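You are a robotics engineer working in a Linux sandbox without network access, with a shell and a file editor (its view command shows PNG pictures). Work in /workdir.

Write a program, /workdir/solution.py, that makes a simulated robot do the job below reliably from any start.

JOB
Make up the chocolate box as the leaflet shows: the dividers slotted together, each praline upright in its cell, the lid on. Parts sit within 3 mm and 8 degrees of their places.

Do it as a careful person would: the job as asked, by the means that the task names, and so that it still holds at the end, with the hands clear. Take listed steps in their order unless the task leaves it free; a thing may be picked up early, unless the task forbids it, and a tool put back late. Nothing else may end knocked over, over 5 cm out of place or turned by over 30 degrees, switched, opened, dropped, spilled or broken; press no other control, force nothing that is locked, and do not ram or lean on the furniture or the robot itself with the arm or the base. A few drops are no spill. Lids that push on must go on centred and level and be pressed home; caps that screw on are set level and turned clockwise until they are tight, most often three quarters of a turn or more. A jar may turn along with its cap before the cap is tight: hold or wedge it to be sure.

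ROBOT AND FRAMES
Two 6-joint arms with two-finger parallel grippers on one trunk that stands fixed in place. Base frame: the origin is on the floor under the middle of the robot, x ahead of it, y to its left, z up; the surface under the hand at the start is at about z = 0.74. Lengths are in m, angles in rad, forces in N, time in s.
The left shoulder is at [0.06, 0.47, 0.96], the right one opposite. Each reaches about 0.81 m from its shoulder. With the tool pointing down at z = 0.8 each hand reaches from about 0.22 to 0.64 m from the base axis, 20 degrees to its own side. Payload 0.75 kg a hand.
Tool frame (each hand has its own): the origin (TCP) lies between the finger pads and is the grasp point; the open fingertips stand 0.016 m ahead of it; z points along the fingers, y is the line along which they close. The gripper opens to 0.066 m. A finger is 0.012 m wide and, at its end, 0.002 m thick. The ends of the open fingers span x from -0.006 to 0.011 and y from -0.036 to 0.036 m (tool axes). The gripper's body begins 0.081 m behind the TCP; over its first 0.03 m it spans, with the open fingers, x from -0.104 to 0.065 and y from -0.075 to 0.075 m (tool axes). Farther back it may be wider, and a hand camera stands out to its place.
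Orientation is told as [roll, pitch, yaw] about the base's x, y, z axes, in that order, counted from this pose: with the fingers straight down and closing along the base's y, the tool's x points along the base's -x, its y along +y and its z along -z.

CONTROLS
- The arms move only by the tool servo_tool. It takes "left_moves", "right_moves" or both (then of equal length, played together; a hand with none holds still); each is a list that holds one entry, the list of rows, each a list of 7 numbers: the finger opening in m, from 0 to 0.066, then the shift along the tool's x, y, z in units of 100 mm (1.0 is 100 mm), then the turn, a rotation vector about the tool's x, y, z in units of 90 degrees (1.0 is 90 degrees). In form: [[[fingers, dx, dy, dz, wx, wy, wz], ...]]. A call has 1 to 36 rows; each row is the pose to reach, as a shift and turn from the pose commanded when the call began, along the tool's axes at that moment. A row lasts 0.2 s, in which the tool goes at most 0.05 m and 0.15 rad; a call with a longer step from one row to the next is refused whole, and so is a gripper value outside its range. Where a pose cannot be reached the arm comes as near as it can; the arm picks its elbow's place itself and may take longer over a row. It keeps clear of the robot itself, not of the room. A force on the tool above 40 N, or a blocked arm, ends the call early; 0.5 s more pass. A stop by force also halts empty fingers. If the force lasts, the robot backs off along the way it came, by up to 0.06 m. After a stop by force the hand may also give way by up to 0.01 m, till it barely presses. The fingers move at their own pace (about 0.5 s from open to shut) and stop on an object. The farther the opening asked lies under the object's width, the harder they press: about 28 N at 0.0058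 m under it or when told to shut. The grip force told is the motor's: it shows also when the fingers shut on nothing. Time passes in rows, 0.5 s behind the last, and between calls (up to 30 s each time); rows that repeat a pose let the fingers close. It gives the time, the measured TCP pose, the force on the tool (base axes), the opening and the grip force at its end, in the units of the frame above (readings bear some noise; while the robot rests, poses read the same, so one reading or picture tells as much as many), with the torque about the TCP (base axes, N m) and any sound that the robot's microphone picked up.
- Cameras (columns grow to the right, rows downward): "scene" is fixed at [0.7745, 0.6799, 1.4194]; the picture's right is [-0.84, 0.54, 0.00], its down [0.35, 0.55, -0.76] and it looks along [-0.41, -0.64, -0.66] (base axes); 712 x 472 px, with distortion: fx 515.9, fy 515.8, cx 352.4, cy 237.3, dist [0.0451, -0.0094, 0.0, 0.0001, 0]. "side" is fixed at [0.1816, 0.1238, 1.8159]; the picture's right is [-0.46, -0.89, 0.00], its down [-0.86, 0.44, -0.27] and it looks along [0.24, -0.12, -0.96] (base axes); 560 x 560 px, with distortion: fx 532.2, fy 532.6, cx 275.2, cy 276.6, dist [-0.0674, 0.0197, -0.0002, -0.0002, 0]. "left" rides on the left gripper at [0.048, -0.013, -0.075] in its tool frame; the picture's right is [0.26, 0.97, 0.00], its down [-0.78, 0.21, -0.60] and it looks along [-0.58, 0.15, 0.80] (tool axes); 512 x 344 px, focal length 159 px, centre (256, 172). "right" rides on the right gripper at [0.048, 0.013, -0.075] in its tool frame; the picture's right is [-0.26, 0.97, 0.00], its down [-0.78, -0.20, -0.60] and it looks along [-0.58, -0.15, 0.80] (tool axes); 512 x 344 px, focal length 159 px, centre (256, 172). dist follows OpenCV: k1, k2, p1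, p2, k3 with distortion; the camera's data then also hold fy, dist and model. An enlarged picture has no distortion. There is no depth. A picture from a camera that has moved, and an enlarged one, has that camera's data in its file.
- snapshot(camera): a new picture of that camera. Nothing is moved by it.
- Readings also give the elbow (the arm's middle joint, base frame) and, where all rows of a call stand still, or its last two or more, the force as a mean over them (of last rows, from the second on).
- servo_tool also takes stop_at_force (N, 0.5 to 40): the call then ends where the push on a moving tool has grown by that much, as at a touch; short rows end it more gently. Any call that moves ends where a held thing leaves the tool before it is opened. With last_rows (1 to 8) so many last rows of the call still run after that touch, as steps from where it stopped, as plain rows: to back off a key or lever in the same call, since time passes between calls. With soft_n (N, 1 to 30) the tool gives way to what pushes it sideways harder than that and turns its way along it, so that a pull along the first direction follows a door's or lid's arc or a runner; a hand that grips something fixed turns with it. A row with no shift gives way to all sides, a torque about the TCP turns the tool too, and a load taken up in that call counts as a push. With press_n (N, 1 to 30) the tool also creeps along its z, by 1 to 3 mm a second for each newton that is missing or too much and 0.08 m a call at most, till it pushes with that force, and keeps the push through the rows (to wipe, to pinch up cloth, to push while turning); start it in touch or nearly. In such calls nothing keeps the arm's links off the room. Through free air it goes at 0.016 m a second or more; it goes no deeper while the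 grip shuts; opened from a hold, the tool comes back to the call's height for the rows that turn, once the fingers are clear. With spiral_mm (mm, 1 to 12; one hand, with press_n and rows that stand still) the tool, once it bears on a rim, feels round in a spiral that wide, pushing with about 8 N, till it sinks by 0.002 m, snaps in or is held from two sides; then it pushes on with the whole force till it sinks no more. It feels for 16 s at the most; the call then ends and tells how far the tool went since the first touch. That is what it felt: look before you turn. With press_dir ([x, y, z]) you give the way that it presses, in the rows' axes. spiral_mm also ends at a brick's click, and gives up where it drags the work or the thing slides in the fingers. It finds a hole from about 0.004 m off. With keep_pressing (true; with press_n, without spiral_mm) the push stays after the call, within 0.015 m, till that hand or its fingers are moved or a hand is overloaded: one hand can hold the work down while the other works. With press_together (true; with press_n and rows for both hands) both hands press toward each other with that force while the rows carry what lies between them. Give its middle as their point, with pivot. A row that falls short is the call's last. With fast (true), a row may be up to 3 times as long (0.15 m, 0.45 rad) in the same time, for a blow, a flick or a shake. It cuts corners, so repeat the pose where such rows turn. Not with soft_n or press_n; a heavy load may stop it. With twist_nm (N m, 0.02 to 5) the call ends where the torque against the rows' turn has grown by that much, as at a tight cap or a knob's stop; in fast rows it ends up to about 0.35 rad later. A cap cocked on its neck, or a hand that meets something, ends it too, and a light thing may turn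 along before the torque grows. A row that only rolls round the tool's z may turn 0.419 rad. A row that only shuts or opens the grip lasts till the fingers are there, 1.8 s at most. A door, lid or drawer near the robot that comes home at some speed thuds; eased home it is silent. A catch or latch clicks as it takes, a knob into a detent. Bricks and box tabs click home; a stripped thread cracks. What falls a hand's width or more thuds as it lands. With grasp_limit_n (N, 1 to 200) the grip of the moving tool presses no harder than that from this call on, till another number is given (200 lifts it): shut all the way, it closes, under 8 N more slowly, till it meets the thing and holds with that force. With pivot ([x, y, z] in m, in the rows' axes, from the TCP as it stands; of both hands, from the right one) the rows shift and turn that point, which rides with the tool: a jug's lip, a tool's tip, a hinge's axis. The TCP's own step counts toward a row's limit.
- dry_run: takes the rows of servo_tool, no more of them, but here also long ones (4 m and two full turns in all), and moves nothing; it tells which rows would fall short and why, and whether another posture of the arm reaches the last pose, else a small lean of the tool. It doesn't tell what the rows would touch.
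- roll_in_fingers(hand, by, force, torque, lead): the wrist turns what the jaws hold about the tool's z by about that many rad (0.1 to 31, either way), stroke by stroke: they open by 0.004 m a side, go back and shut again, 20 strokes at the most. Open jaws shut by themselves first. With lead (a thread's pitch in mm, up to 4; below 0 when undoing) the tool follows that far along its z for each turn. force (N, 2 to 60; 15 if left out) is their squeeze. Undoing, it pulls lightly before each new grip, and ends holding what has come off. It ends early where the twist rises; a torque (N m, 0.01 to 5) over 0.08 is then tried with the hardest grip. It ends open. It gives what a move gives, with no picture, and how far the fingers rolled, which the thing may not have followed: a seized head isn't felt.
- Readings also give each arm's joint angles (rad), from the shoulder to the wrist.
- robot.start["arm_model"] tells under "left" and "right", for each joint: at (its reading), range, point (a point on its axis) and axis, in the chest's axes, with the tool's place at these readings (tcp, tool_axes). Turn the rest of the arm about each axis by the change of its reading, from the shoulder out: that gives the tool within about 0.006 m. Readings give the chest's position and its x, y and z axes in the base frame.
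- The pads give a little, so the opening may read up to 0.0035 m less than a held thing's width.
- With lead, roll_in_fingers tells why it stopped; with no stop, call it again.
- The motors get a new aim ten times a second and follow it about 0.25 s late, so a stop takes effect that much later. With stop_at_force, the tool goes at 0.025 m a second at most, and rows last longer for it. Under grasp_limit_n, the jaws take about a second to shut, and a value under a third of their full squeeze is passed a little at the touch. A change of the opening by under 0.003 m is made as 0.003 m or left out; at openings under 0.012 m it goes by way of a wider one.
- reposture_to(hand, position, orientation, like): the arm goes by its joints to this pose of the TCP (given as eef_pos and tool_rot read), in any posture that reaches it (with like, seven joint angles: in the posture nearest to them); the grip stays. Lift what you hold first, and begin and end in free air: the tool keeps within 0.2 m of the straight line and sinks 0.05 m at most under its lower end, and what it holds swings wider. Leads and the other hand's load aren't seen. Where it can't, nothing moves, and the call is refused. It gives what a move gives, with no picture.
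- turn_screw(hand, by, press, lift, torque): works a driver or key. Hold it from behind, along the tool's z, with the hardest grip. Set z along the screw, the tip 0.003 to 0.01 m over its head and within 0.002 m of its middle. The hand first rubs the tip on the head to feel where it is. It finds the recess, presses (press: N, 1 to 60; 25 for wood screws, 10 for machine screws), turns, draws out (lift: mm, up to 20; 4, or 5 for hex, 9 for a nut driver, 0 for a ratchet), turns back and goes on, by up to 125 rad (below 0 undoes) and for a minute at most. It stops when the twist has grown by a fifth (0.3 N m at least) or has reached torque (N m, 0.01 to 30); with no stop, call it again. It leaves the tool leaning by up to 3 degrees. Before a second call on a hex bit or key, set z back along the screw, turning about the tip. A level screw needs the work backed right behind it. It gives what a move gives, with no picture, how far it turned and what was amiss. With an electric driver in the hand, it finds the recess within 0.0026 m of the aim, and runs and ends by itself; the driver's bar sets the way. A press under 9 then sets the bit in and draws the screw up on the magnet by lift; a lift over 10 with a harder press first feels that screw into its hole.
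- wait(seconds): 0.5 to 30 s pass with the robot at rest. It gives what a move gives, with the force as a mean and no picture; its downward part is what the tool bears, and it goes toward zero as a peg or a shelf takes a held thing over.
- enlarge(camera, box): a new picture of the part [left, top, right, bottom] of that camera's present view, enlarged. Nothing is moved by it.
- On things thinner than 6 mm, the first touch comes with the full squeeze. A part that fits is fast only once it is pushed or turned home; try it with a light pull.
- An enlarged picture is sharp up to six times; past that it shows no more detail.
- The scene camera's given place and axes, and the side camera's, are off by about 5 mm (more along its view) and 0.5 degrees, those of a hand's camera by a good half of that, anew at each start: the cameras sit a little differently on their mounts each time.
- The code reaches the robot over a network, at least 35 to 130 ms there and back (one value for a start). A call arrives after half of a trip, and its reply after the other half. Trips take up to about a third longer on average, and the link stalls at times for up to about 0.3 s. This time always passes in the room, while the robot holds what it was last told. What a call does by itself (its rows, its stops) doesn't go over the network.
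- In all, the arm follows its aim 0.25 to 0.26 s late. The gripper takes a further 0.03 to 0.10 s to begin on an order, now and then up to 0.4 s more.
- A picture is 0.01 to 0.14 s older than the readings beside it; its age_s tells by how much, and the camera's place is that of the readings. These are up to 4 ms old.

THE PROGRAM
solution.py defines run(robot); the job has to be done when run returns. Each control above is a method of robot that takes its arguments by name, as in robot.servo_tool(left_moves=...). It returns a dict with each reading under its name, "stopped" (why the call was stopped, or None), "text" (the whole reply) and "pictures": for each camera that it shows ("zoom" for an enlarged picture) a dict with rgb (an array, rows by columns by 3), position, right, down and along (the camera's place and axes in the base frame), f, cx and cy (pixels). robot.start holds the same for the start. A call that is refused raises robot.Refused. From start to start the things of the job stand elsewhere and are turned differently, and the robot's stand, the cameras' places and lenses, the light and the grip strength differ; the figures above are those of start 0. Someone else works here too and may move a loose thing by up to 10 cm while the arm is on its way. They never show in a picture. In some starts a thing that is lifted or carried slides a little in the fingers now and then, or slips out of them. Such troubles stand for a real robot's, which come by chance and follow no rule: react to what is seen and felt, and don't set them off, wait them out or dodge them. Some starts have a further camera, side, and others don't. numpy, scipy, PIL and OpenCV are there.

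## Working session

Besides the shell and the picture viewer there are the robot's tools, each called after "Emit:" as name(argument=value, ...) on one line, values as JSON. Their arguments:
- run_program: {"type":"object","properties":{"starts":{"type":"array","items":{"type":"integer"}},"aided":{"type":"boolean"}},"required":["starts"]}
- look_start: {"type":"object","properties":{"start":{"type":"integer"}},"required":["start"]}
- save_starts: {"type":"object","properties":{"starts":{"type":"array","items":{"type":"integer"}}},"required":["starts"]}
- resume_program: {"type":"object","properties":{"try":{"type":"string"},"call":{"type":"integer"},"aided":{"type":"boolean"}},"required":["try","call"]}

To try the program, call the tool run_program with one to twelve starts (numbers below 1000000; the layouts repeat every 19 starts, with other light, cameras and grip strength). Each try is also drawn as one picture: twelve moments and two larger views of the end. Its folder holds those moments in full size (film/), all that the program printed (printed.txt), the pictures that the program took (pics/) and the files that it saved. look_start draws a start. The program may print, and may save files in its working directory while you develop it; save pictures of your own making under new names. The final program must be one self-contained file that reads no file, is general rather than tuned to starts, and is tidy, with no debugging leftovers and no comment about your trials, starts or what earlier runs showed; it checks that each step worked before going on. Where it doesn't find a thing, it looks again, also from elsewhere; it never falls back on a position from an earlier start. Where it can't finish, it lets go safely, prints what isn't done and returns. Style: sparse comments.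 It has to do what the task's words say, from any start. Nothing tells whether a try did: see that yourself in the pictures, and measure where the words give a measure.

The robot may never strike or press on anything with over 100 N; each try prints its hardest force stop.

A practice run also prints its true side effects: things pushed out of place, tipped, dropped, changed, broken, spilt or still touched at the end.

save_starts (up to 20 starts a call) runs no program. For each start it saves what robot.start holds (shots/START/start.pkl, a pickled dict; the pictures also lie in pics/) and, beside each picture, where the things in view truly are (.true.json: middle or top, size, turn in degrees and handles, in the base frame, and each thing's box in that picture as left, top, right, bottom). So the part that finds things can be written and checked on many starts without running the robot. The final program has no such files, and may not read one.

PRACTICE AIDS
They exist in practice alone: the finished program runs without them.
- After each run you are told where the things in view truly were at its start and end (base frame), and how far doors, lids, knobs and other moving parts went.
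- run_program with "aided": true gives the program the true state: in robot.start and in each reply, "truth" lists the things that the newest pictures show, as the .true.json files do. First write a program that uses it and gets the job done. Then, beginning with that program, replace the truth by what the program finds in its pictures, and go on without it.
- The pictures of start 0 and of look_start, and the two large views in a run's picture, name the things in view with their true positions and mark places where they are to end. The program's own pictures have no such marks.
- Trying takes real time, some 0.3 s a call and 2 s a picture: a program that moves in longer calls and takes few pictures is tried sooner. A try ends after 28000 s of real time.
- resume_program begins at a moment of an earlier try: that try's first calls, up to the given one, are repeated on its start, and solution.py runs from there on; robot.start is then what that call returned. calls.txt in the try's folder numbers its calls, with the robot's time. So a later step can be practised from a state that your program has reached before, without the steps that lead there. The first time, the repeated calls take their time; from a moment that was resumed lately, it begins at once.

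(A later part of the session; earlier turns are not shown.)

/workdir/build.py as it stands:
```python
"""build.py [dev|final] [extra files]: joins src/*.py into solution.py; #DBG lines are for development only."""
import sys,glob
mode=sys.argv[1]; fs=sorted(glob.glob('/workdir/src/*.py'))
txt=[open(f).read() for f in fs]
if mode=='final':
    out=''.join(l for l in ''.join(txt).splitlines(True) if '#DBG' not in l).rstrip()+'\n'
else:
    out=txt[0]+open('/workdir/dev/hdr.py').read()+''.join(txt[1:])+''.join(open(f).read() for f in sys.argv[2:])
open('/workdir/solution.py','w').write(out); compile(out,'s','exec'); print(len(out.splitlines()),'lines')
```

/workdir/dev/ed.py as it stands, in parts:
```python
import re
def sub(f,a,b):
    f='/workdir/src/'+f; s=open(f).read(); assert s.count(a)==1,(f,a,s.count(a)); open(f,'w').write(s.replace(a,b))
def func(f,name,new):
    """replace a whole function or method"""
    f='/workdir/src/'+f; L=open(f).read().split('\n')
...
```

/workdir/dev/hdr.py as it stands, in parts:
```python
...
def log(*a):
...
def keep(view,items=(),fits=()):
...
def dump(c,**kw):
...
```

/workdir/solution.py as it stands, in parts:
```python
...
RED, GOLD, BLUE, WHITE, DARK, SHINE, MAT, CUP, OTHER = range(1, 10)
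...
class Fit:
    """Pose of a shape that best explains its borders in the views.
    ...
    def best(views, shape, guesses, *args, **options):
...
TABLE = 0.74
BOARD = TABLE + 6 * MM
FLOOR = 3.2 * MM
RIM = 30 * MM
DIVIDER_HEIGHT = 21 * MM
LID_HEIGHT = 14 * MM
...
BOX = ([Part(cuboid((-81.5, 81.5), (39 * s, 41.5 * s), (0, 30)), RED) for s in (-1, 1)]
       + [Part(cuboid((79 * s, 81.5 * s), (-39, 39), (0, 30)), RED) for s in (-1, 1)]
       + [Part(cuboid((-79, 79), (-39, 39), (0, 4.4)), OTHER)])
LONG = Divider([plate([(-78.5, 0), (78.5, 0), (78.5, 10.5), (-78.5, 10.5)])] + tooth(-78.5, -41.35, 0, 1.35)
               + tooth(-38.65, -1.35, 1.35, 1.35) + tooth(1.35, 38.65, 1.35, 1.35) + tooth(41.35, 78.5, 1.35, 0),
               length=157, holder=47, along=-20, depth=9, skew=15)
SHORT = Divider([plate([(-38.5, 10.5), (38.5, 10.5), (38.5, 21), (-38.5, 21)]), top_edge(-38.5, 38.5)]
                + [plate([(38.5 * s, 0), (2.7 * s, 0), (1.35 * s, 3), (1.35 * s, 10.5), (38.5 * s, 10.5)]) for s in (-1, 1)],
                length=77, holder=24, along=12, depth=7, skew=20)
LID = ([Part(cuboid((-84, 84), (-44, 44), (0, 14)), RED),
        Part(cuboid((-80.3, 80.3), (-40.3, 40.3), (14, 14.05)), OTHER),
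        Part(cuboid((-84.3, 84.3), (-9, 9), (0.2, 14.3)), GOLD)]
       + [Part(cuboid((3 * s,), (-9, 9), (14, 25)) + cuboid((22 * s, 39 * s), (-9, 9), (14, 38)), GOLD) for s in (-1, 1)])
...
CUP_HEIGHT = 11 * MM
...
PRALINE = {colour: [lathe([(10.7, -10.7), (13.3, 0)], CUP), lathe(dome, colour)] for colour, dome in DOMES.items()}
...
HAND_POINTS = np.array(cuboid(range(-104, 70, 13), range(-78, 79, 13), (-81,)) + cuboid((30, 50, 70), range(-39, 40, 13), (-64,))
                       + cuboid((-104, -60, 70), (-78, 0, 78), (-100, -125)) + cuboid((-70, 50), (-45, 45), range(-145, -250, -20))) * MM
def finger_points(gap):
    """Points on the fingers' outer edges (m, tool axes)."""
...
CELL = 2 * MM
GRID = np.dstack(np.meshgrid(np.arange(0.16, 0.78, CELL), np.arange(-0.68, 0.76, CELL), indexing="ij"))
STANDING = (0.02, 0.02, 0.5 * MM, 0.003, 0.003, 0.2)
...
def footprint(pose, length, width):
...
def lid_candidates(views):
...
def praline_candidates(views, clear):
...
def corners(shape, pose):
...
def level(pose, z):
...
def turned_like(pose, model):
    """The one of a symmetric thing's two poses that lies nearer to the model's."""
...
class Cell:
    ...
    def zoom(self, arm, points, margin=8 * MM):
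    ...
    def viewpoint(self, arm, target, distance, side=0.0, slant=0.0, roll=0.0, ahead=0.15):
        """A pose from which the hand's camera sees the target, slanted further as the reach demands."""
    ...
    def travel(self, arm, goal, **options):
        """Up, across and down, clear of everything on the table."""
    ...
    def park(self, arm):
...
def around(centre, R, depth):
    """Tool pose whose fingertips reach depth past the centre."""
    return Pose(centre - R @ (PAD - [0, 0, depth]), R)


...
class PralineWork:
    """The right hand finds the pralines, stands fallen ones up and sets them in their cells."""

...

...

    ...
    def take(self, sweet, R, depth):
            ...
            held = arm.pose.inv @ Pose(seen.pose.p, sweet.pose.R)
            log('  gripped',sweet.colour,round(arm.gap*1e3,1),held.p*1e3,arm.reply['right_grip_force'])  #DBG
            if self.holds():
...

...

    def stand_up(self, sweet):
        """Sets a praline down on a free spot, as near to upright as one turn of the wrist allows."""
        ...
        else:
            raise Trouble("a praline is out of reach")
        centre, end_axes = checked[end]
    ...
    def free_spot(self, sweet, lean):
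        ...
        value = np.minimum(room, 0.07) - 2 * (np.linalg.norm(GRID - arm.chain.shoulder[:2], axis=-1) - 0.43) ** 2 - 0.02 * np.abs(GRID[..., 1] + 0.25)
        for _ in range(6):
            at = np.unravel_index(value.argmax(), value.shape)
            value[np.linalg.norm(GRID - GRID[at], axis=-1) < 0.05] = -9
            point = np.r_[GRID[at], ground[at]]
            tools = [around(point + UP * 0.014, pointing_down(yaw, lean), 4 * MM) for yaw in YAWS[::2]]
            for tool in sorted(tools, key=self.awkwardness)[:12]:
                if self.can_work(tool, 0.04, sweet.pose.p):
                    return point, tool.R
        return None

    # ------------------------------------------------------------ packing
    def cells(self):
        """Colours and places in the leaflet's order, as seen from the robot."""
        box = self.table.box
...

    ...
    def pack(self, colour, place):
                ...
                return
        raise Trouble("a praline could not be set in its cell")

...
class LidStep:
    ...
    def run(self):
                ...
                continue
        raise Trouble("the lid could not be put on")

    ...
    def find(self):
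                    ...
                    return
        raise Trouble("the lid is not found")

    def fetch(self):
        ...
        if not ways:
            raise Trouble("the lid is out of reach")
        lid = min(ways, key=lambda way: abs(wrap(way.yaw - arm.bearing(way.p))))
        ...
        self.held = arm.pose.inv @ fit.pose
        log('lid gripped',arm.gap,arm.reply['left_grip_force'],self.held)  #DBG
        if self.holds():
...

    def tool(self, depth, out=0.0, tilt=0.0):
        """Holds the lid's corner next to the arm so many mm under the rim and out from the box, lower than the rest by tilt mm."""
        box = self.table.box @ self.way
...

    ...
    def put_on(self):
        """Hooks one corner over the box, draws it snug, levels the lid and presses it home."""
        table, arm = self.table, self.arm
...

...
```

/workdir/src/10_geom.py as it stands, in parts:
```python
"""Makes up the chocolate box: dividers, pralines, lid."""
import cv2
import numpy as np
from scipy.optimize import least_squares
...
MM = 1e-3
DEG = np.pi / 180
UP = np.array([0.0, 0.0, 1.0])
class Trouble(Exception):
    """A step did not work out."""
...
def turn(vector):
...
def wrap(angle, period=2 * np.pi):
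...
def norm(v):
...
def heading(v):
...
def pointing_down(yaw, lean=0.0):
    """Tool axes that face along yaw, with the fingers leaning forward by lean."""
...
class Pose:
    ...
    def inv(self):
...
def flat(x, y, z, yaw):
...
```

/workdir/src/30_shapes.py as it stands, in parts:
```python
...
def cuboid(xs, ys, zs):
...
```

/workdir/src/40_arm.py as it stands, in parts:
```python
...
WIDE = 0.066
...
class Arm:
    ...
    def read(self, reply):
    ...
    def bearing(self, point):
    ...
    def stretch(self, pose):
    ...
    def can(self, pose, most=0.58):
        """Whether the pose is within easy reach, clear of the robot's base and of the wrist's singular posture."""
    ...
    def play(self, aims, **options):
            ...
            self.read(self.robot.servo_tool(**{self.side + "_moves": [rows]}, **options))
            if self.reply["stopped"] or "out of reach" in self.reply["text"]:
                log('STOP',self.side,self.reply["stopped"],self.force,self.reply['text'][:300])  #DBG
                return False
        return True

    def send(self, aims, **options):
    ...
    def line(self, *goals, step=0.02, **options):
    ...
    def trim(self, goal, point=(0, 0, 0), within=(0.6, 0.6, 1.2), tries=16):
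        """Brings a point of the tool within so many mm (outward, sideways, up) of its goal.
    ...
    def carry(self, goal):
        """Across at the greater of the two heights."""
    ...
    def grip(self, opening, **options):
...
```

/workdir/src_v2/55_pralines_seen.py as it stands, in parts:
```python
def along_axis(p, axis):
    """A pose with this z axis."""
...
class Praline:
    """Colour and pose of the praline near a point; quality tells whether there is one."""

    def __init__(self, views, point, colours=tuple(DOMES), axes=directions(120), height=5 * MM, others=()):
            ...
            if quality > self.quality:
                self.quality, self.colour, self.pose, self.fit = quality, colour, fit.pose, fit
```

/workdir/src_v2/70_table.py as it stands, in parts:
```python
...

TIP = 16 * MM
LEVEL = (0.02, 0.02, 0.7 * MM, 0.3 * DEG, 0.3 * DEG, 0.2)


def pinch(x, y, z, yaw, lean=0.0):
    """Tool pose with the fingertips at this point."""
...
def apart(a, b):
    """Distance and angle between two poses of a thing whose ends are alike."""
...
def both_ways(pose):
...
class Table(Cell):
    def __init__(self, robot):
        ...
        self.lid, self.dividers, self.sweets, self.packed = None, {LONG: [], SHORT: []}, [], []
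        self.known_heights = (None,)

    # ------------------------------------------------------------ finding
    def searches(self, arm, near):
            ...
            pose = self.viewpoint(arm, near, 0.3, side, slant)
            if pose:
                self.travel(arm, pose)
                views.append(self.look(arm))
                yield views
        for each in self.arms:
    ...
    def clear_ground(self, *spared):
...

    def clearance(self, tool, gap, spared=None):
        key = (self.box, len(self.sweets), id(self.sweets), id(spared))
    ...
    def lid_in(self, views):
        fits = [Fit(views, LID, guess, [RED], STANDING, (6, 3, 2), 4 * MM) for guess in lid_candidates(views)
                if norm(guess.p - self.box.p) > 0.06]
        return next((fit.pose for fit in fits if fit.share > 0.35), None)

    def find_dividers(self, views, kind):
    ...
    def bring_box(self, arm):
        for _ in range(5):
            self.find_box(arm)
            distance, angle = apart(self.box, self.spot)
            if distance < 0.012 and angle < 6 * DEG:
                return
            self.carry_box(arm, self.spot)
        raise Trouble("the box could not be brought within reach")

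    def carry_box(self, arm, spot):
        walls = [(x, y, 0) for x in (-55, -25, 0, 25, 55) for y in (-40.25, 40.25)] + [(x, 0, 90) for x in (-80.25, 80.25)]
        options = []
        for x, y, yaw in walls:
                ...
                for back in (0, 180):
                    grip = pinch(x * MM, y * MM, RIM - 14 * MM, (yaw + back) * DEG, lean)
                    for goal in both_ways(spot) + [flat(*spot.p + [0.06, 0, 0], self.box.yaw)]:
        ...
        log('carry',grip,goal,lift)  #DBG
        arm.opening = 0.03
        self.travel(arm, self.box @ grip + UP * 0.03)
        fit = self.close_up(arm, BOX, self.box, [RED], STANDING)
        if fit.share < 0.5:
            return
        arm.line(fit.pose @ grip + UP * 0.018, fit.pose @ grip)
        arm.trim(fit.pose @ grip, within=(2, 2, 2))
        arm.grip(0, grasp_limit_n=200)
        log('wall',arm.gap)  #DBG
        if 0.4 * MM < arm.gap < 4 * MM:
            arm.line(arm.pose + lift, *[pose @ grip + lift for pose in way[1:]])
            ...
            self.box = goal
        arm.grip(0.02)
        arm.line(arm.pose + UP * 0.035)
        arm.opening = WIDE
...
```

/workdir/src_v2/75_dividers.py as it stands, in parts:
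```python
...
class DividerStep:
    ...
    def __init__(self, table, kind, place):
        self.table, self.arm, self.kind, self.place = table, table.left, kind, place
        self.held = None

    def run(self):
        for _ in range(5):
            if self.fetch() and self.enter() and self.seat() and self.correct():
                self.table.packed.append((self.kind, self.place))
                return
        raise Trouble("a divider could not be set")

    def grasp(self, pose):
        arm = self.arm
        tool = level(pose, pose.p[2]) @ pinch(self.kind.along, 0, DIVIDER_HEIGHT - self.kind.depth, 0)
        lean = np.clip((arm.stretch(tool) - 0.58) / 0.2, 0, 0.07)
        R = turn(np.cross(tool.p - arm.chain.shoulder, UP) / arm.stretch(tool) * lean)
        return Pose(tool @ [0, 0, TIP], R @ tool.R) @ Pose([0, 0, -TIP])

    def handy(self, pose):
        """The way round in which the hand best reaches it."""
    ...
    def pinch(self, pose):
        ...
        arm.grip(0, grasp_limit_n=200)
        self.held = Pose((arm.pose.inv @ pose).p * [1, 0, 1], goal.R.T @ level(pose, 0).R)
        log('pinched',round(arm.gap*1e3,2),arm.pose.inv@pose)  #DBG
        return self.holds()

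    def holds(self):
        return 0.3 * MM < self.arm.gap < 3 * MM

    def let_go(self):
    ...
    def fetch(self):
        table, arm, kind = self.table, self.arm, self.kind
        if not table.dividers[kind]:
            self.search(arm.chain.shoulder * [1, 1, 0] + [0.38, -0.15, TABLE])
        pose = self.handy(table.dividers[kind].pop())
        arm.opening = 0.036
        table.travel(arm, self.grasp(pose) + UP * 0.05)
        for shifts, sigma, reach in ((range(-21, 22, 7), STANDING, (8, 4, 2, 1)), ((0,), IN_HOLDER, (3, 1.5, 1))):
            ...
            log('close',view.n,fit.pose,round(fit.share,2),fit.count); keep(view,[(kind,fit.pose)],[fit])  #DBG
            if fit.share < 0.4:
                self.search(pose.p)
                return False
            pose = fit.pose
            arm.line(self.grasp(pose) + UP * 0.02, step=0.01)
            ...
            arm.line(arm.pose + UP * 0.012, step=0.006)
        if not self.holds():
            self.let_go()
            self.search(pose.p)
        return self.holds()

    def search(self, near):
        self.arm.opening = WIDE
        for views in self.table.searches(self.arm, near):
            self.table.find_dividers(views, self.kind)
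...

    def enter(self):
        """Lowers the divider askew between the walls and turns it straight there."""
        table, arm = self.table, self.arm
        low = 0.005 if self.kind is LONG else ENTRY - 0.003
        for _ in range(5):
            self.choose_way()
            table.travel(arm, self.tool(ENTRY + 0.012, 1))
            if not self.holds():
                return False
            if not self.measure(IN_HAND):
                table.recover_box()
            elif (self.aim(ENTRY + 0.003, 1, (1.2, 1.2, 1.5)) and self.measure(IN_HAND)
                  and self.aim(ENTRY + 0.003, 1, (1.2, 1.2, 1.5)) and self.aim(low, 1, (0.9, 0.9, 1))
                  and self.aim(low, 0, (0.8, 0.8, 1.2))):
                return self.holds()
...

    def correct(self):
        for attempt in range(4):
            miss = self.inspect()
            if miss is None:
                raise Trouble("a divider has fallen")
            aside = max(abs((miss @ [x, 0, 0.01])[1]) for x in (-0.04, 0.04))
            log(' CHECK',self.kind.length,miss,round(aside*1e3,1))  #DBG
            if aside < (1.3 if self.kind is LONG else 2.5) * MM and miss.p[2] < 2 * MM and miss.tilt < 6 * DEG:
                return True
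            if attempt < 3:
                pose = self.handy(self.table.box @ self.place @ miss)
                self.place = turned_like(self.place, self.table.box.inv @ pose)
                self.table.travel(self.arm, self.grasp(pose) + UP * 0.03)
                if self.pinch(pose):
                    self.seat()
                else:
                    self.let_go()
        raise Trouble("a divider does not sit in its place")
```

```bash
cd /workdir && cat > src/80_pralines.py <<'E'
# ---------------------------------------------------------------- pralines

FAR_ROW, NEAR_ROW = (RED, GOLD, BLUE, WHITE), (BLUE, WHITE, GOLD, RED)
GENTLE = 4
PACKING_DEPTH, TURNING_DEPTH = -1.5 * MM, 4 * MM
YAWS = np.arange(0, 360, 7.5) * DEG
UPRIGHT = 14 * DEG


def around(centre, R, depth):
    """Tool pose whose fingertips reach depth past the centre."""
    return Pose(centre - R @ (PAD - [0, 0, depth]), R)


def cell_clearance(place, points, margin):
    """How far the lowest of these points (box axes) stays above what surrounds a cell; the short dividers turn at a touch."""
    inside = (np.abs(points[:, :2] - place.p[:2]) < 19 * MM - margin * np.array([2.5, 1])).all(1)
    over_wall = (np.abs(points[:, :2]) > np.array([79, 39]) * MM - margin).any(1)
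    return (points[:, 2] - np.where(over_wall, RIM, np.where(inside, FLOOR, FLOOR + DIVIDER_HEIGHT))).min()


class PralineWork:
    """The right hand finds the pralines, stands fallen ones up and sets them in their cells."""

    def __init__(self, table):
        self.table, self.arm = table, table.right
        self.loose, self.held, self.errand, self.lost_at, self.delivered = [], None, None, None, False

    # ------------------------------------------------------------ looking

    def examine(self, point):
        table, arm = self.table, self.arm
        table.chart()
        poses = [table.viewpoint(arm, point, 0.17, side, slant) for side, slant in ((0, 0), (0.8, 0.4), (-0.8, 0.4), (0.4, 0.4), (-0.4, 0.4), (0, 0.5))]
        poses = [pose for pose in poses if pose and table.clearance(pose, WIDE) > 0.02]
        pairs = [(a, b) for k, a in enumerate(poses) for b in poses[k + 1:]]
        if not pairs:
            return None
        arm.opening, views = WIDE, []
        for pose in max(pairs, key=lambda pair: min(norm((pair[0] @ arm.mount).p - (pair[1] @ arm.mount).p), 0.11)):
            table.travel(arm, pose)
            views.append(table.zoom(arm, [point], 0.03))
        sweet = Praline(views, point)
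        log('examine',[v.n for v in views],(point*1e3).round(),sweet.colour,sweet.pose.p*1e3,round(sweet.pose.tilt/DEG),round(sweet.quality,2),round(sweet.fit.share,2)); [keep(v,[(PRALINE[sweet.colour],sweet.pose)],[sweet.fit]) for v in views]  #DBG
        return sweet if sweet.real and abs(sweet.pose.p[2] - TABLE - 0.014) < 0.012 else None

    def note(self, sweet):
        if sweet and all(norm(sweet.pose.p - other.pose.p) > 0.015 for other in self.loose):
            self.loose.append(sweet)
        self.table.sweets = [each.pose.p for each in self.loose]

    def forget(self, sweet):
        self.loose = [each for each in self.loose if each is not sweet]
        self.note(None)

    def collect(self, points):
        """Examines these places until all pralines are known; tells whether they are."""
        missing = 8 - sum(shape in PRALINE.values() for shape, _ in self.table.packed)
        for point in points:
            if len(self.loose) < missing and all(norm((point - sweet.pose.p)[:2]) > 0.018 for sweet in self.loose):
                self.note(self.examine(point))
        return len(self.loose) >= missing

    def search(self, near=None):
        table, arm = self.table, self.arm
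        arm.opening, self.lost_at = WIDE, None
        near = arm.chain.shoulder[:2] + [0.38, 0.25] if near is None else near[:2]
        return any(self.collect(praline_candidates(views, table.clear_ground())) for views in table.searches(arm, np.r_[near, TABLE]))

    def take_stock(self):
        if not self.collect(list(self.table.sweets)):
            self.search()

    # ------------------------------------------------------------ taking

    def holds(self):
        return self.arm.opening == 0 and 0.015 < self.arm.gap < 0.031

    def close_on(self, pose, tool, opening, within):
        arm = self.arm
        arm.opening = opening
        arm.line(tool + UP * 0.02, tool + UP * 0.012, step=0.008)
        if opening < 0.034:
            arm.trim(tool + UP * 0.012, PAD, (within, within, 2), 8)
        arm.line(tool, step=0.006)
        arm.trim(tool, PAD, (within, within, 1), 8)
        self.held = arm.pose.inv @ pose
        arm.grip(0, grasp_limit_n=GENTLE)
        self.held = Pose(arm.pose.inv @ pose.p * [1, 0, 1], self.held.R)
        log('  gripped',round(arm.gap*1e3,1),self.held.p*1e3,arm.reply['right_grip_force'])  #DBG
        if not self.holds():
            arm.grip(opening)

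    def take(self, sweet, R, depth, errand):
        """Lifts a praline off the table; errand is what is to be done with it."""
        table, arm, centre = self.table, self.arm, sweet.pose.p
        self.forget(sweet)
        arm.opening, self.lost_at, self.errand = 0.05, centre, errand
        table.travel(arm, around(centre, R, depth) + UP * 0.035)
        view = table.zoom(arm, [centre], 0.028)
        seen = Praline([view], centre, [sweet.colour], [sweet.pose.R[:, 2]], 2 * MM)
        log('take',sweet.colour,view.n,(seen.pose.p-centre)*1e3,round(seen.pose.tilt/DEG),round(seen.quality,2),round(seen.fit.share,2)); keep(view,[(PRALINE[sweet.colour],seen.pose)],[seen.fit])  #DBG
        if seen.real:
            self.close_on(Pose(seen.pose.p, sweet.pose.R), around(seen.pose.p, R, depth), 0.038, 1.2)
        if self.holds():
            arm.line(arm.pose + UP * 0.012, arm.pose + UP * 0.045, step=0.012)

    def can_work(self, tool):
        return self.table.clearance(tool, 0.04) > 1.5 * MM and self.arm.can(tool, 0.59) and self.arm.can(tool + UP * 0.045, 0.59)

    def awkwardness(self, tool):
        arm = self.arm
        return (max(arm.stretch(tool) - 0.55, 0) / 0.025) ** 2 + 0.3 * wrap(heading(tool.R[:, 1]) - np.pi / 2 - arm.bearing(tool.p)) ** 2

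    # ------------------------------------------------------------ standing up

    def stand_up(self, sweet):
        """Takes a praline to a free spot, as near to upright as one turn of the wrist allows."""
        axis, options = sweet.pose.R[:, 2], []
        for yaw in YAWS:
            for lean in np.arange(-40, 51, 10) * DEG:
                R = pointing_down(yaw, lean)
                cost = 6 * (R[:, 1] @ axis) ** 2 + self.awkwardness(around(sweet.pose.p, R, TURNING_DEPTH)) + lean ** 2
                for end in np.arange(-40, 46, 5) * DEG:
                    left = np.arccos(np.clip((pointing_down(yaw, end) @ R.T @ axis)[2], -1, 1))
                    options.append((cost + 8 * left + end ** 2, yaw, lean, end))
        self.table.chart(sweet.pose.p)
        can_take = cache(lambda yaw, lean: self.can_work(around(sweet.pose.p, pointing_down(yaw, lean), TURNING_DEPTH)))
        spot = cache(self.free_spot)
        for _, yaw, lean, end in sorted(options):
            if can_take(yaw, lean) and spot(end):
                log('stand_up',round(sweet.pose.tilt/DEG),(np.array([yaw,lean,end])/DEG).round(),spot(end)[0]*1e3)  #DBG
                return self.take(sweet, pointing_down(yaw, lean), TURNING_DEPTH, partial(self.set_down, sweet.colour, *spot(end)))
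        raise Trouble("a praline is out of reach")

    def free_spot(self, lean):
        """A point on open ground, and tool axes with this lean that reach it."""
        for point in self.table.open_ground(self.arm):
            tools = [around(point + UP * 0.014, pointing_down(yaw, lean), TURNING_DEPTH) for yaw in YAWS[::2]]
            for tool in sorted(tools, key=self.awkwardness)[:12]:
                if self.can_work(tool):
                    return point, tool.R
        return None

    def set_down(self, colour, point, R):
        arm = self.arm
        lower = -corners(PRALINE[colour], Pose(R=R @ self.held.R))[:, 2].min()
        tool = Pose(point + UP * (lower + 2 * MM) - R @ self.held.p, R)
        arm.carry(tool + UP * 0.05)
        arm.line(tool, step=0.008)
        arm.trim(tool, PAD, (9, 9, 1.5), 4)
        arm.grip(0.04)
        arm.line(arm.pose + UP * 0.04)
        sweet = self.examine(point + UP * CUP_HEIGHT)
        if sweet and sweet.pose.tilt < 30 * DEG:
            sweet.pose = Pose(sweet.pose.p)
        self.note(sweet)
        self.lost_at = None if sweet else point

    # ------------------------------------------------------------ packing

    def cells(self):
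        """Colours and places in the leaflet's order, as seen from the robot."""
        leftward = 1 if self.table.box.R[1, 0] > 0 else -1
        return [(colour, Pose([leftward * (0.06 - 0.04 * k), leftward * side * 0.02, FLOOR + CUP_HEIGHT]))
                for side, row in ((-1, FAR_ROW), (1, NEAR_ROW)) for k, colour in enumerate(row)]

    def lowering(self, place, tool, margin=MM):
        """The tool raised till its slightly opened fingers clear the cell, and by how much."""
        rise = max(0, 0.5 * MM - cell_clearance(place, (self.table.box.inv @ tool) @ finger_points(0.0285), margin))
        return tool + UP * rise, rise

    def plan(self, sweet, place):
        """Cost and tool axes for taking and for setting down, with the same lean."""
        table, options = self.table, []
        table.chart(sweet.pose.p)
        for lean in np.arange(0, 41, 5) * DEG:
            ends = [self.lowering(place, around(table.box @ place.p, pointing_down(yaw, lean), PACKING_DEPTH)) for yaw in table.box.yaw + YAWS[::2]]
            ends = sorted([(self.awkwardness(tool) + fall / (4 * MM), tool) for tool, fall in ends], key=lambda each: each[0])
            starts = sorted([around(sweet.pose.p, pointing_down(yaw, lean), PACKING_DEPTH) for yaw in YAWS[::2]], key=self.awkwardness)
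            end = next((each for each in ends[:8] if self.arm.can(each[1], 0.595) and self.arm.can(each[1] + UP * 0.045, 0.595)), None)
            start = next((tool for tool in starts[:14] if self.can_work(tool)), None)
            if start and end:
                options.append((end[0] + 0.5 * self.awkwardness(start) + 5 * lean ** 2, start.R, end[1].R))
        return min(options, key=lambda option: option[0], default=None)

    def pack(self, colour, place):
        self.delivered = False
        for _ in range(40):
            try:
                if self.holds():
                    self.errand()
                elif self.delivered:
                    if self.settle(colour, place):
                        return self.table.packed.append((PRALINE[colour], place))
                elif self.lost_at is not None:
                    self.search(self.lost_at)
                else:
                    self.fetch(colour, place)
            except Stopped:
                self.lost_at = self.arm.pose.p
        raise Trouble("a praline could not be set in its cell")

    def fetch(self, colour, place):
        fitting = [sweet for sweet in self.loose if sweet.colour == colour and sweet.pose.tilt < UPRIGHT]
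        tipped = [sweet for sweet in self.loose if sweet.pose.tilt >= UPRIGHT]
        if not fitting and tipped:
            return self.stand_up(min(tipped, key=lambda each: (each.colour != colour, each.pose.tilt)))
        if not fitting:
            self.loose = []
            if not self.search() and all(sweet.colour != colour for sweet in self.loose):
                raise Trouble("a praline is not found")
            return None
        sweet = min(fitting, key=lambda each: norm(each.pose.p - self.arm.chain.shoulder))
        sweet.pose = Pose(sweet.pose.p)
        plan = self.plan(sweet, place)
        if plan is None or plan[0] > 12 and norm(sweet.pose.p - self.arm.chain.shoulder) > 0.65:
            return self.stand_up(sweet)
        log('PACK',colour,place.p*1e3,round(plan[0],1),[(np.array([heading(R[:,1])-np.pi/2-self.table.box.yaw,np.arccos(-R[2,2])])/DEG).round() for R in plan[1:]])  #DBG
        return self.take(sweet, plan[1], PACKING_DEPTH, partial(self.put, colour, place, plan[2]))

    def see_box(self, things=()):
        table = self.table
        view = table.zoom(self.arm, corners(BOX, table.box))
        fit = Fit([view], BOX, level(table.box, TABLE), [RED], LEVEL, (8, 4, 2, 1), others=table.contents(table.box) + list(things))
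        log('  box',view.n,fit.pose,round(fit.share,2),fit.count); keep(view,[(BOX,fit.pose)],[fit])  #DBG
        if fit.share > 0.5:
            table.box = fit.pose
        return fit.share > 0.5

    def put(self, colour, place, R):
        table, arm = self.table, self.arm
        arm.carry(Pose(table.box @ place.p + UP * 0.045 - R @ self.held.p, R))
        guess = along_axis(arm.pose @ self.held.p, arm.pose.R @ self.held.R[:, 2])
        if not self.see_box([(PRALINE[colour], guess)]):
            table.chart()
            self.errand = partial(self.set_down, colour, *self.free_spot(np.arccos(-R[2, 2]) / 2))
            self.errand()
            return table.bring_box(arm)
        view = table.zoom(arm, [guess.p], 0.016)
        fit = Fit.best([view], PRALINE[colour], [guess, guess + UP * -0.004], [CUP, colour], (1.5 * MM,) * 3 + (0.06, 0.06, 1e-3), (2.5, 1.5, 1))
        log('  in hand',view.n,round(arm.gap*1e3,1),self.held.p*1e3,arm.pose.inv@fit.pose.p*1e3,round(fit.pose.tilt/DEG),round(fit.share,2)); keep(view,[(PRALINE[colour],fit.pose)],[fit])  #DBG
        if fit.share > 0.4:
            self.held.p = arm.pose.inv @ fit.pose.p * [1, 0, 1]
        return self.release(place, R, 0.012)

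    def release(self, place, R, hover):
        table, arm, at = self.table, self.arm, self.held.p
        tool, fall = self.lowering(place, Pose(table.box @ place.p + UP * 1.5 * MM - R @ at, R))
        self.delivered = True
        if hover:
            arm.line(tool + UP * hover, step=0.008)
            arm.trim(tool + UP * hover, at, (1, 1, 2), 6)
        arm.line(tool + UP * 0.5 * MM, step=0.004)
        arm.trim(tool + UP * 0.5 * MM, at, (0.6, 0.6, 1), 12)
        log('  release',round(fall*1e3+1.5,1),(table.box.inv@(arm.pose@at)-place.p)*1e3,arm.force)  #DBG
        arm.grip(arm.gap + 0.0032)
        log('  opened',round(arm.gap*1e3,1),(table.box.inv@(arm.pose@at)-place.p)*1e3)  #DBG
        arm.line(arm.pose + UP * 0.02, step=0.007)
        arm.opening = WIDE
        arm.line(arm.pose + UP * 0.03)

    def locate(self, colour, place):
        """Where the praline stands in its cell, or None."""
        table, arm = self.table, self.arm
        for side in (None, 0, 0.7, -0.7):
            if side is not None:
                arm.opening = WIDE
                table.travel(arm, table.viewpoint(arm, table.box @ place.p, 0.16, side) or arm.pose)
            if not self.see_box():
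                table.find_box(arm)
                continue
            view = table.zoom(arm, [table.box @ place.p], 0.02)
            others = [(BOX, table.box)] + [(shape, table.box @ at) for shape, at in table.packed if at is not place]
            fit = Fit([view], PRALINE[colour], table.box @ place, [CUP, colour], (4 * MM, 4 * MM, 0.3 * MM, 0.01, 0.01, 1e-3), (6, 3, 1.5, 1), others=others)
            log('  LANDED',colour,view.n,(table.box.inv@fit.pose.p-place.p)*1e3,round(fit.share,2),fit.count,true_miss(table,colour,place)); keep(view,[(PRALINE[colour],fit.pose)],[fit])  #DBG
            if fit.share > 0.3:
                return fit.pose
        return None

    def settle(self, colour, place):
        """Tells whether the praline stands in the middle of its cell; if it is off, sets it right."""
        table, arm = self.table, self.arm
        pose = self.locate(colour, place)
        if pose is None:
            self.delivered, self.lost_at = False, table.box.p
            return False
        self.lost_at = None
        if norm((pose.p - table.box @ place.p)[:2]) < CENTRED:
            return True
        grips = [self.lowering(place, around(pose.p, pointing_down(yaw, lean), PACKING_DEPTH), 0.3 * MM)
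                 for yaw in table.box.yaw + YAWS for lean in np.arange(0, 36, 5) * DEG]
        grips.sort(key=lambda grip: self.awkwardness(grip[0]) + grip[1] / MM)
        tool = next((tool for tool, _ in grips if arm.can(tool, 0.595) and arm.can(tool + UP * 0.045, 0.595)), None)
        if tool is None:
            raise Trouble("a praline cannot be set right")
        log('RECENTRE',round(grips[0][1]*1e3,1),(np.array([heading(tool.R[:,1])-np.pi/2-table.box.yaw,np.arccos(-tool.R[2,2])])/DEG).round())  #DBG
        arm.opening, self.errand = 0.036, partial(self.put, colour, place, tool.R)
        table.travel(arm, tool + UP * 0.04)
        pose, before = self.locate(colour, place), pose
        if pose and norm(arm.pose.p - tool.p) < 0.05:
            self.close_on(pose, tool + (pose.p - before.p), 0.0285, 0.7)
            if self.holds():
                self.release(place, tool.R, 0)
        return False


E
cat > src/85_lid.py <<'E'
# ---------------------------------------------------------------- the lid

LID_PLACE = flat(0, 0, 17.5 * MM, 0)
BY_BOW = pinch(0, 0, LID_HEIGHT + 2 * MM, 0)
RESTING = (0.02, 0.02, 6 * MM, 5 * DEG, 5 * DEG, 0.2)
HANGING = (4 * MM, 1 * MM, 3 * MM, 2 * DEG, 3 * DEG, 1 * DEG)
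WIDELY = (10, 6, 3, 1.5, 1)


class LidStep:
    """The left hand takes the lid by its bow and presses it on, while the right hand's camera follows the box."""

    def __init__(self, table):
        self.table, self.arm = table, table.left
        self.held, self.bridge, self.on_box = BY_BOW.inv, None, False

    def run(self):
        for _ in range(14):
            try:
                if self.holds():
                    self.put_on()
                elif self.bridge is None:
                    self.prepare()
                elif not self.on_box:
                    self.fetch()
                elif self.inspect():
                    return
            except Stopped:
                continue
        raise Trouble("the lid could not be put on")

    def holds(self):
        return self.arm.opening == 0 and 0.01 < self.arm.gap < 0.024

    def tool(self, depth, out=0.0, tilt=0.0):
        """Holds the lid's corner next to the arm so many mm under the rim and out from the box, lower than the rest by tilt mm."""
        box = turned_like(self.table.box, flat(0, 0, 0, self.arm.bearing(self.table.box.p)))
        x, y = np.where((box.inv @ self.arm.chain.shoulder)[:2] > 0, 1, -1)
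        corner = np.array([83 * x, 43 * y, 0]) * MM
        slant = turn([-y * tilt / 86, x * tilt / 166, 0])
        return box @ Pose(corner + np.array([out * x, out * y, -depth]) * MM + UP * RIM, slant) @ Pose(-corner) @ self.held.inv

    def in_reach(self):
        return all(self.arm.can(self.tool(depth, -5), 0.595) for depth in (-45, 12))

    def watch(self, things=()):
        """The box as the right hand's camera sees it, or None."""
        table = self.table
        view = table.zoom(table.right, corners(BOX, table.box))
        fit = Fit([view], BOX, level(table.box, TABLE), [RED], LEVEL, (8, 4, 2, 1), others=table.contents(table.box) + list(things))
        log('  watch',view.n,fit.pose,round(fit.share,2),fit.count); keep(view,[(BOX,fit.pose)],[fit])  #DBG
        return level(fit.pose, TABLE) if fit.share > 0.5 else None

    def prepare(self):
        """The lid will hide the box from the left camera, so both cameras measure it beforehand."""
        table, arm = self.table, self.arm
        table.station()
        if self.in_reach():
            arm.opening = WIDE
            table.travel(arm, self.tool(-30))
            own, other = table.close_up(arm, BOX, level(table.box, TABLE), [RED], LEVEL, others=table.contents(table.box)), self.watch()
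            if own.share > 0.5 and other:
                table.box = level(own.pose, own.pose.p[2])
                self.bridge = table.box @ other.inv
                return
        table.recover_box()

    def find(self):
        table, arm = self.table, self.arm
        arm.opening = WIDE
        for views in table.searches(arm, table.lid.p if table.lid else arm.chain.shoulder * [1, 1, 0] + [0.3, -0.08, TABLE]):
            guess = table.lid_in(views)
            if guess:
                table.travel(arm, table.viewpoint(arm, guess.p + UP * LID_HEIGHT, 0.2) or arm.pose)
                fit = table.close_up(arm, LID, guess, [RED], RESTING, WIDELY)
                if fit.share > 0.5:
                    table.lid = fit.pose
                    return
        raise Trouble("the lid is not found")

    def fetch(self):
        table, arm = self.table, self.arm
        self.find()
        ways = [way for way in both_ways(table.lid) if arm.can(way @ BY_BOW + UP * 0.05, 0.6)]
        if not ways:
            raise Trouble("the lid is out of reach")
        lid = min(ways, key=lambda way: abs(wrap(way.yaw - arm.bearing(way.p))))
        arm.opening = 0.04
        table.travel(arm, lid @ BY_BOW + UP * 0.04)
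        fit = table.close_up(arm, LID, lid, [RED], RESTING, WIDELY)
        if fit.share > 0.5:
            goal = fit.pose @ BY_BOW
            arm.line(goal + UP * 0.02, goal, step=0.008)
            arm.trim(goal, PAD, (1.5, 1, 1), 8)
            self.held = arm.pose.inv @ fit.pose
            arm.grip(0, grasp_limit_n=200)
            log('lid gripped',arm.gap,arm.reply['left_grip_force'],self.held)  #DBG
            if self.holds():
                arm.line(arm.pose + UP * 0.02, arm.pose + UP * 0.07, step=0.012)
            else:
                arm.grip(0.04)

    def measure(self):
        """Measures the lid in the hand and the box under it; tells whether both were seen."""
        table, arm = self.table, self.arm
        fit = table.close_up(arm, LID, arm.pose @ self.held, [RED], HANGING, WIDELY)
        if fit.share > 0.5:
            self.held = arm.pose.inv @ fit.pose
        box = self.watch([(LID, arm.pose @ self.held)])
        log('  held',self.held)  #DBG
        if box:
            table.box = self.bridge @ box
        else:
            table.recover_box()
        return box is not None

    def put_on(self):
        """Hooks one corner over the box, draws it snug, levels the lid and presses it home."""
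        table, arm = self.table, self.arm
        table.station()
        if not self.in_reach():
            return table.recover_box()
        arm.carry(self.tool(-45))
        table.lid = level(table.box, TABLE)
        if not self.measure():
            return None
        arm.line(self.tool(-6, 4.5, 8), step=0.008)
        if not self.measure():
            return None
        arm.trim(self.tool(-6, 4.5, 8), self.held.p, (1.2, 1.2, 1.5), 6)
        arm.line(self.tool(5, 4.5, 8), step=0.003)
        arm.trim(self.tool(5, 4.5, 8), self.held.p, (1.5, 1.5, 1), 4)
        log('  hooked',self.tool(5,4.5,8).inv@arm.pose,arm.force,true_lid(table))  #DBG
        home = self.tool(12.5, -5)
        arm.line(self.tool(5, -3, 8), self.tool(5, -5), home, step=0.002)
        log('  down',home.inv@arm.pose,arm.force,true_lid(table))  #DBG
        if arm.pose.p[2] - home.p[2] > 5 * MM:
            return arm.line(arm.pose + UP * 0.015, arm.pose + UP * 0.05, step=0.005)
        self.on_box = True
        arm.line(home + UP * -0.011, step=0.002)
        arm.send([arm.aim] * 3)
        log('  pressed',home.inv@arm.pose,arm.force,true_lid(table))  #DBG
        arm.line(home + UP * MM, step=0.004)
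        arm.grip(0.034)
        return arm.line(arm.pose + UP * 0.04, step=0.01)

    def inspect(self):
        """Tells whether the lid lies level, right down on the box."""
        table, arm = self.table, self.arm
        arm.opening = WIDE
        table.travel(arm, table.viewpoint(arm, table.box.p + UP * RIM, 0.22, slant=0.3) or arm.pose + UP * 0.05)
        lid = table.close_up(arm, LID, table.box @ LID_PLACE, [RED], RESTING, WIDELY, [(BOX, table.box)])
        box = table.close_up(arm, BOX, level(lid.pose, table.box.p[2]), [RED], LEVEL, (4, 2, 1), [(LID, lid.pose)])
        miss = (box.pose @ LID_PLACE).inv @ lid.pose
        log('LID',miss,round(lid.share,2),round(box.share,2),true_lid(table))  #DBG
        self.on_box = lid.share > 0.5 and abs(miss.p[2]) < 3 * MM and miss.tilt < 2.2 * DEG
        return self.on_box


E
cat > src/90_run.py <<'E'
# ---------------------------------------------------------------- the job

def steps(table):
    sweets = PralineWork(table)

    def set_out():
        sweets.take_stock()
        table.park(table.right)
        table.spot = table.work_spot()
        table.bring_box(table.left)
        table.park(table.left)
        table.station()

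    def pralines():
        table.park(table.left)
        for colour, place in sweets.cells():
            sweets.pack(colour, place)

    def short_dividers():
        for place in SHORT_PLACES:
            DividerStep(table, SHORT, place).run()

    return [("finding the box", table.calibrate), ("finding the parts", table.take_stock), ("bringing the box within reach", set_out),
            ("the long divider", DividerStep(table, LONG, LONG_PLACE).run), ("the short dividers", short_dividers),
            ("the pralines", pralines), ("the lid", LidStep(table).run)]


def run(robot):
    table = Table(robot)
    left_to_do = steps(table)
    try:
        while left_to_do:
            table.tag=left_to_do[0][0]; log('STEP',table.tag)  #DBG
            left_to_do[0][1]()
            left_to_do.pop(0)
        print("The chocolate box is made up.")
    except (Trouble, robot.Refused) as trouble:
        import traceback; log(traceback.format_exc())  #DBG
        print(f"Stopped: {trouble}. Not done: {', '.join(name for name, _ in left_to_do)}.")
    except Exception: import traceback; log(traceback.format_exc()); print(traceback.format_exc()[-300:])  #DBG
    for arm in table.arms:
        try:
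            table.let_go(arm)
        except (Trouble, robot.Refused) as trouble:
            print(f"The {arm.side} hand is not clear: {trouble}.")
    dump(table)  #DBG
E
cat >> dev/hdr.py <<'E'
CENTRED=1.2e-3
def _truth(table):
    try: return table.robot.snapshot(camera='scene').get('truth') if 'truth' in table.robot.start else None
    except Exception: return None
def true_miss(table,colour,place):
    T=_truth(table)
    if not T: return ''
    b=[t for t in T if t['name']=='chocolate box']
    if not b: return 'nobox'
    B=turned_like(flat(*b[0]['centre'][:2],TABLE,b[0]['yaw']*DEG),table.box); B=flat(*B.p,table.box.yaw)
    P=[(B.inv@np.array(t['centre'])-place.p,t['tilt']) for t in T if 'praline' in t['name']]
    p=min(P,key=lambda p:norm(p[0][:2]),default=None)
    S=[round(wrap(t['yaw']-b[0]['yaw']-90,180)) for t in T if 'short' in t['name'] and norm(np.array(t['centre'])-b[0]['centre'])<.06]
    return 'TRUE',p and ((p[0][:2]*1e3).round(1).tolist(),p[1]),S
def true_lid(table):
    return [(t['centre'],t['yaw'],t['tilt']) for t in _truth(table) or [] if t['name'] in('chocolate box','chocolate box lid')]
E
cd dev && python3 - <<'E'
from ed import *
sub('10_geom.py','import cv2\n','import re\nfrom functools import cache, partial\n\nimport cv2\n')
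sub('40_arm.py','''            if self.reply["stopped"] or "out of reach" in self.reply["text"]:
                log('STOP',self.side,self.reply["stopped"],self.force,self.reply['text'][:300])  #DBG
''','''            shortfall = max(map(float, re.findall(r"short by ([\\d.]+) m", self.reply["text"])), default=0)
            if 'out of reach' in self.reply['text']: log('SHORTFALL',[l for l in self.reply['text'].splitlines() if 'reach' in l])  #DBG
            if self.reply["stopped"] or shortfall > 2.5 * MM:
                log('STOP',self.side,self.reply["stopped"],self.force,self.reply['t'],self.pose)  #DBG
''')
sub('55_pralines_seen.py','''                self.quality, self.colour, self.pose, self.fit = quality, colour, fit.pose, fit
''','''                self.quality, self.colour, self.pose, self.fit = quality, colour, fit.pose, fit
        self.real = self.quality > 0.45 and self.fit.share > 0.25 or self.fit.share > 0.65
''')
sub('55_pralines_seen.py','the praline near a point; quality tells whether there is one.','the praline near a point; real tells whether there is one.')
sub('70_table.py','''TIP = 16 * MM
''','''TIP = 16 * MM
PAD = np.array([2.5 * MM, 0, TIP])
''')
sub('70_table.py','''        self.known_heights = (None,)
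''','''        self.relief = None
''')
func('70_table.py','heights','''
    def chart(self, spared=None):
        """Notes how high things stand on the table, but for the praline at spared."""
        heights = np.where(self.mats, BOARD, TABLE) + np.minimum(np.cumsum(self.leaflet, 0) * CELL * 2.2, 0.2)
        heights[~self.clear_ground(self.box) & (self.front > 0) & (GRID[..., 0] < 0.72) & ~self.leaflet] = BOARD + 0.04
        heights[footprint(self.box, 169, 89)] = TABLE + RIM
        for point in self.sweets:
            if spared is None or norm(point - spared) > 0.012:
                heights[np.linalg.norm(GRID - point[:2], axis=-1) < 0.016] = point[2] + 0.013
        self.relief = heights.astype(np.float32)
''')
func('70_table.py','clearance','''
    def clearance(self, tool, gap):
        points = tool @ np.vstack([finger_points(gap), HAND_POINTS])
        at = np.clip(np.round((points[:, :2] - GRID[0, 0]) / CELL).astype(int), 0, np.array(GRID.shape[:2]) - 1)
        return (points[:, 2] - self.relief[at[:, 0], at[:, 1]]).min()

    def open_ground(self, arm):
        """Points on level ground with room round them, the handiest first."""
        ground = self.relief
        uneven = (cv2.morphologyEx(ground, cv2.MORPH_GRADIENT, np.ones((3, 3))) > 0) | (ground > BOARD + MM) | (self.front < 0.02)
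        room = cv2.distanceTransform((~uneven).astype(np.uint8), cv2.DIST_L2, 3) * CELL
        value = np.minimum(room, 0.07) - 2 * (np.linalg.norm(GRID - arm.chain.shoulder[:2], axis=-1) - 0.43) ** 2
        value -= 0.02 * np.abs(GRID[..., 1] - 0.25 * arm.outward) + (room < 0.02)
        for _ in range(6):
            at = np.unravel_index(value.argmax(), value.shape)
            value[np.linalg.norm(GRID - GRID[at], axis=-1) < 0.05] = -9
            yield np.r_[GRID[at], ground[at]]

    def let_go(self, arm):
        """Sets down what the hand still holds, and parks it."""
        if arm.opening == 0 and arm.gap > 0.3 * MM:
            self.chart()
            point = next(self.open_ground(arm))
            self.travel(arm, pinch(*point + UP * 0.017, arm.bearing(point)))
            arm.grip(0.04)
        self.rise(arm)
        arm.opening = WIDE
        self.park(arm)
''')
func('75_dividers.py','run','''
    def run(self):
        for _ in range(12):
            try:
                if self.holds():
                    if self.enter():
                        self.seat()
                elif not self.inside:
                    self.fetch()
                elif self.correct():
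                    return self.table.packed.append((self.kind, self.place))
            except Stopped:
                self.lost_at = self.arm.pose.p
        raise Trouble("a divider could not be set")
''')
sub('75_dividers.py','''        self.held = None
''','''        self.held, self.inside, self.lost_at = None, False, None
''')
sub('75_dividers.py','''        arm.grip(0, grasp_limit_n=200)
        self.held = Pose((arm.pose.inv @ pose).p * [1, 0, 1], goal.R.T @ level(pose, 0).R)
''','''        self.held = Pose((arm.pose.inv @ pose).p * [1, 0, 1], goal.R.T @ level(pose, 0).R)
        arm.grip(0, grasp_limit_n=200)
''')
sub('75_dividers.py','''        return 0.3 * MM < self.arm.gap < 3 * MM
''','''        return self.arm.opening == 0 and 0.2 * MM < self.arm.gap < 3.5 * MM
''')
sub('75_dividers.py','''        if not table.dividers[kind]:
            self.search(arm.chain.shoulder * [1, 1, 0] + [0.38, -0.15, TABLE])
''','''        if self.lost_at is not None or not table.dividers[kind]:
            self.search(arm.chain.shoulder + [0.38, -0.15, 0] if self.lost_at is None else self.lost_at)
''')
sub('75_dividers.py','''        pose = self.handy(table.dividers[kind].pop())
''','''        pose = self.handy(table.dividers[kind].pop())
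        self.lost_at = pose.p
''')
sub('75_dividers.py','''            if fit.share < 0.4:
                self.search(pose.p)
                return False
''','''            if fit.share < 0.4:
                return
''')
sub('75_dividers.py','''        if not self.holds():
            self.let_go()
            self.search(pose.p)
        return self.holds()
''','''        else:
            self.let_go()
''')
sub('75_dividers.py','''self.table.searches(self.arm, near):''','''self.table.searches(self.arm, np.r_[near[:2], TABLE]):''')
func('75_dividers.py','enter','''
    def enter(self):
        """Lowers the divider askew between the walls and turns it straight there; tells whether it got in."""
        table, arm = self.table, self.arm
        low = 0.005 if self.kind is LONG else ENTRY - 0.003
        self.choose_way()
        table.travel(arm, self.tool(ENTRY + 0.012, 1))
        if not self.measure(IN_HAND):
            table.recover_box()
            return False
        self.inside = True
        return (self.aim(ENTRY + 0.003, 1, (1.2, 1.2, 1.5)) and self.measure(IN_HAND) and self.aim(ENTRY + 0.003, 1, (1.2, 1.2, 1.5))
                and self.aim(low, 1, (0.9, 0.9, 1)) and self.aim(low, 0, (0.8, 0.8, 1.2)))
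''')
sub('75_dividers.py','''        self.let_go()
        return True
''','''        self.let_go()
''')
func('75_dividers.py','correct','''
    def correct(self):
        """Tells whether the divider sits in its place; if it is off, sets it anew."""
        miss = self.inspect()
        if miss is None:
            raise Trouble("a divider has fallen")
        aside = max(abs((miss @ [x, 0, 0.01])[1]) for x in (-0.04, 0.04))
        log(' CHECK',self.kind.length,miss,round(aside*1e3,1))  #DBG
        if aside < (1.3 if self.kind is LONG else 2.5) * MM and miss.p[2] < 2 * MM and miss.tilt < 6 * DEG:
            return True
        pose = self.handy(self.table.box @ self.place @ miss)
        self.place = turned_like(self.place, self.table.box.inv @ pose)
        self.table.travel(self.arm, self.grasp(pose) + UP * 0.03)
        if self.pinch(pose):
            self.seat()
        else:
            self.let_go()
        return False
''')
sub('70_table.py','''        fits = [Fit(views, LID, guess, [RED], STANDING, (6, 3, 2), 4 * MM) for guess in lid_candidates(views)
                if norm(guess.p - self.box.p) > 0.06]
        return next((fit.pose for fit in fits if fit.share > 0.35), None)
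''','''        guesses = [guess + UP * rise for guess in lid_candidates(views) if self.packed or norm(guess.p - self.box.p) > 0.06
                   for rise in ((0,) if norm(guess.p - self.box.p) > 0.1 else (0, 0.012, 0.024))]
        fits = [Fit(views, LID, guess, [RED], RESTING, (8, 5, 3, 2), 4 * MM) for guess in guesses]
        return max((fit for fit in fits if fit.share > 0.35), key=lambda fit: fit.count).pose if any(fit.share > 0.35 for fit in fits) else None
''')
sub('70_table.py','''LEVEL = (''','''RESTING = (0.02, 0.02, 6 * MM, 5 * DEG, 5 * DEG, 0.2)
LEVEL = (''')
sub('85_lid.py','''RESTING = (0.02, 0.02, 6 * MM, 5 * DEG, 5 * DEG, 0.2)
''','')
sub('70_table.py','''        for _ in range(5):
            self.find_box(arm)
            distance, angle = apart(self.box, self.spot)
            if distance < 0.012 and angle < 6 * DEG:
                return
            self.carry_box(arm, self.spot)
''','''        for _ in range(6):
            try:
                self.find_box(arm)
                distance, angle = apart(self.box, self.spot)
                if distance < 0.012 and angle < 6 * DEG:
                    return
                self.carry_box(arm, self.spot)
            except Stopped:
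                self.let_go(arm)
''')
sub('70_table.py','''            if pose:
                self.right.opening = WIDE
                return self.travel(self.right, pose)
''','''            if pose:
                self.right.opening = WIDE
                return self.travel(self.right, pose) if norm(pose.p - self.right.pose.p) > 0.03 else None
''')
E
cd /workdir && python3 build.py dev && python3 -c "import ast,sys; ast.parse(open('solution.py').read())" && python3 -m pyflakes solution.py 2>/dev/null | head; python3 --version
```

```text
2025 lines
Python 3.13.15
```

```bash
cd /workdir/dev && python3 - <<'E'
from ed import *
sub('70_table.py','''        walls = [(x, y, 0) for x in (-55, -25, 0, 25, 55) for y in (-40.25, 40.25)] + [(x, 0, 90) for x in (-80.25, 80.25)]
''','''        walls = [(x, y, 0) for x in range(-50, 51, 20) for y in (-40.25, 40.25)] + cuboid((-80.25, 80.25), (-10, 10), (90,))
        depth, opening = (8 * MM, 0.013) if self.packed else (14 * MM, 0.03)
''')
sub('70_table.py','RIM - 14 * MM, (yaw','RIM - depth, (yaw')
sub('70_table.py','''        arm.opening = 0.03
        self.travel(arm, self.box @ grip + UP * 0.03)
        fit = self.close_up(arm, BOX, self.box, [RED], STANDING)
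''','''        arm.opening = 0.03
        self.travel(arm, self.box @ grip + UP * 0.03)
        fit = self.close_up(arm, BOX, self.box, [RED], STANDING, others=self.contents(self.box))
        arm.opening = opening
''')
sub('70_table.py','within=(2, 2, 2))','within=(1.5, 1.5, 1.5))')
sub('70_table.py','''        arm.grip(0.02)
''','''        arm.grip(min(opening, 0.02))
''')
sub('80_pralines.py','''            table.chart()
            self.errand = partial(self.set_down, colour, *self.free_spot(np.arccos(-R[2, 2]) / 2))
''','''            table.chart()
            point = next(table.open_ground(arm))
            self.errand = partial(self.set_down, colour, point, pointing_down(arm.bearing(point), np.arccos(-R[2, 2])))
''')
E
cd /workdir && python3 build.py dev
```

```text
2028 lines
```

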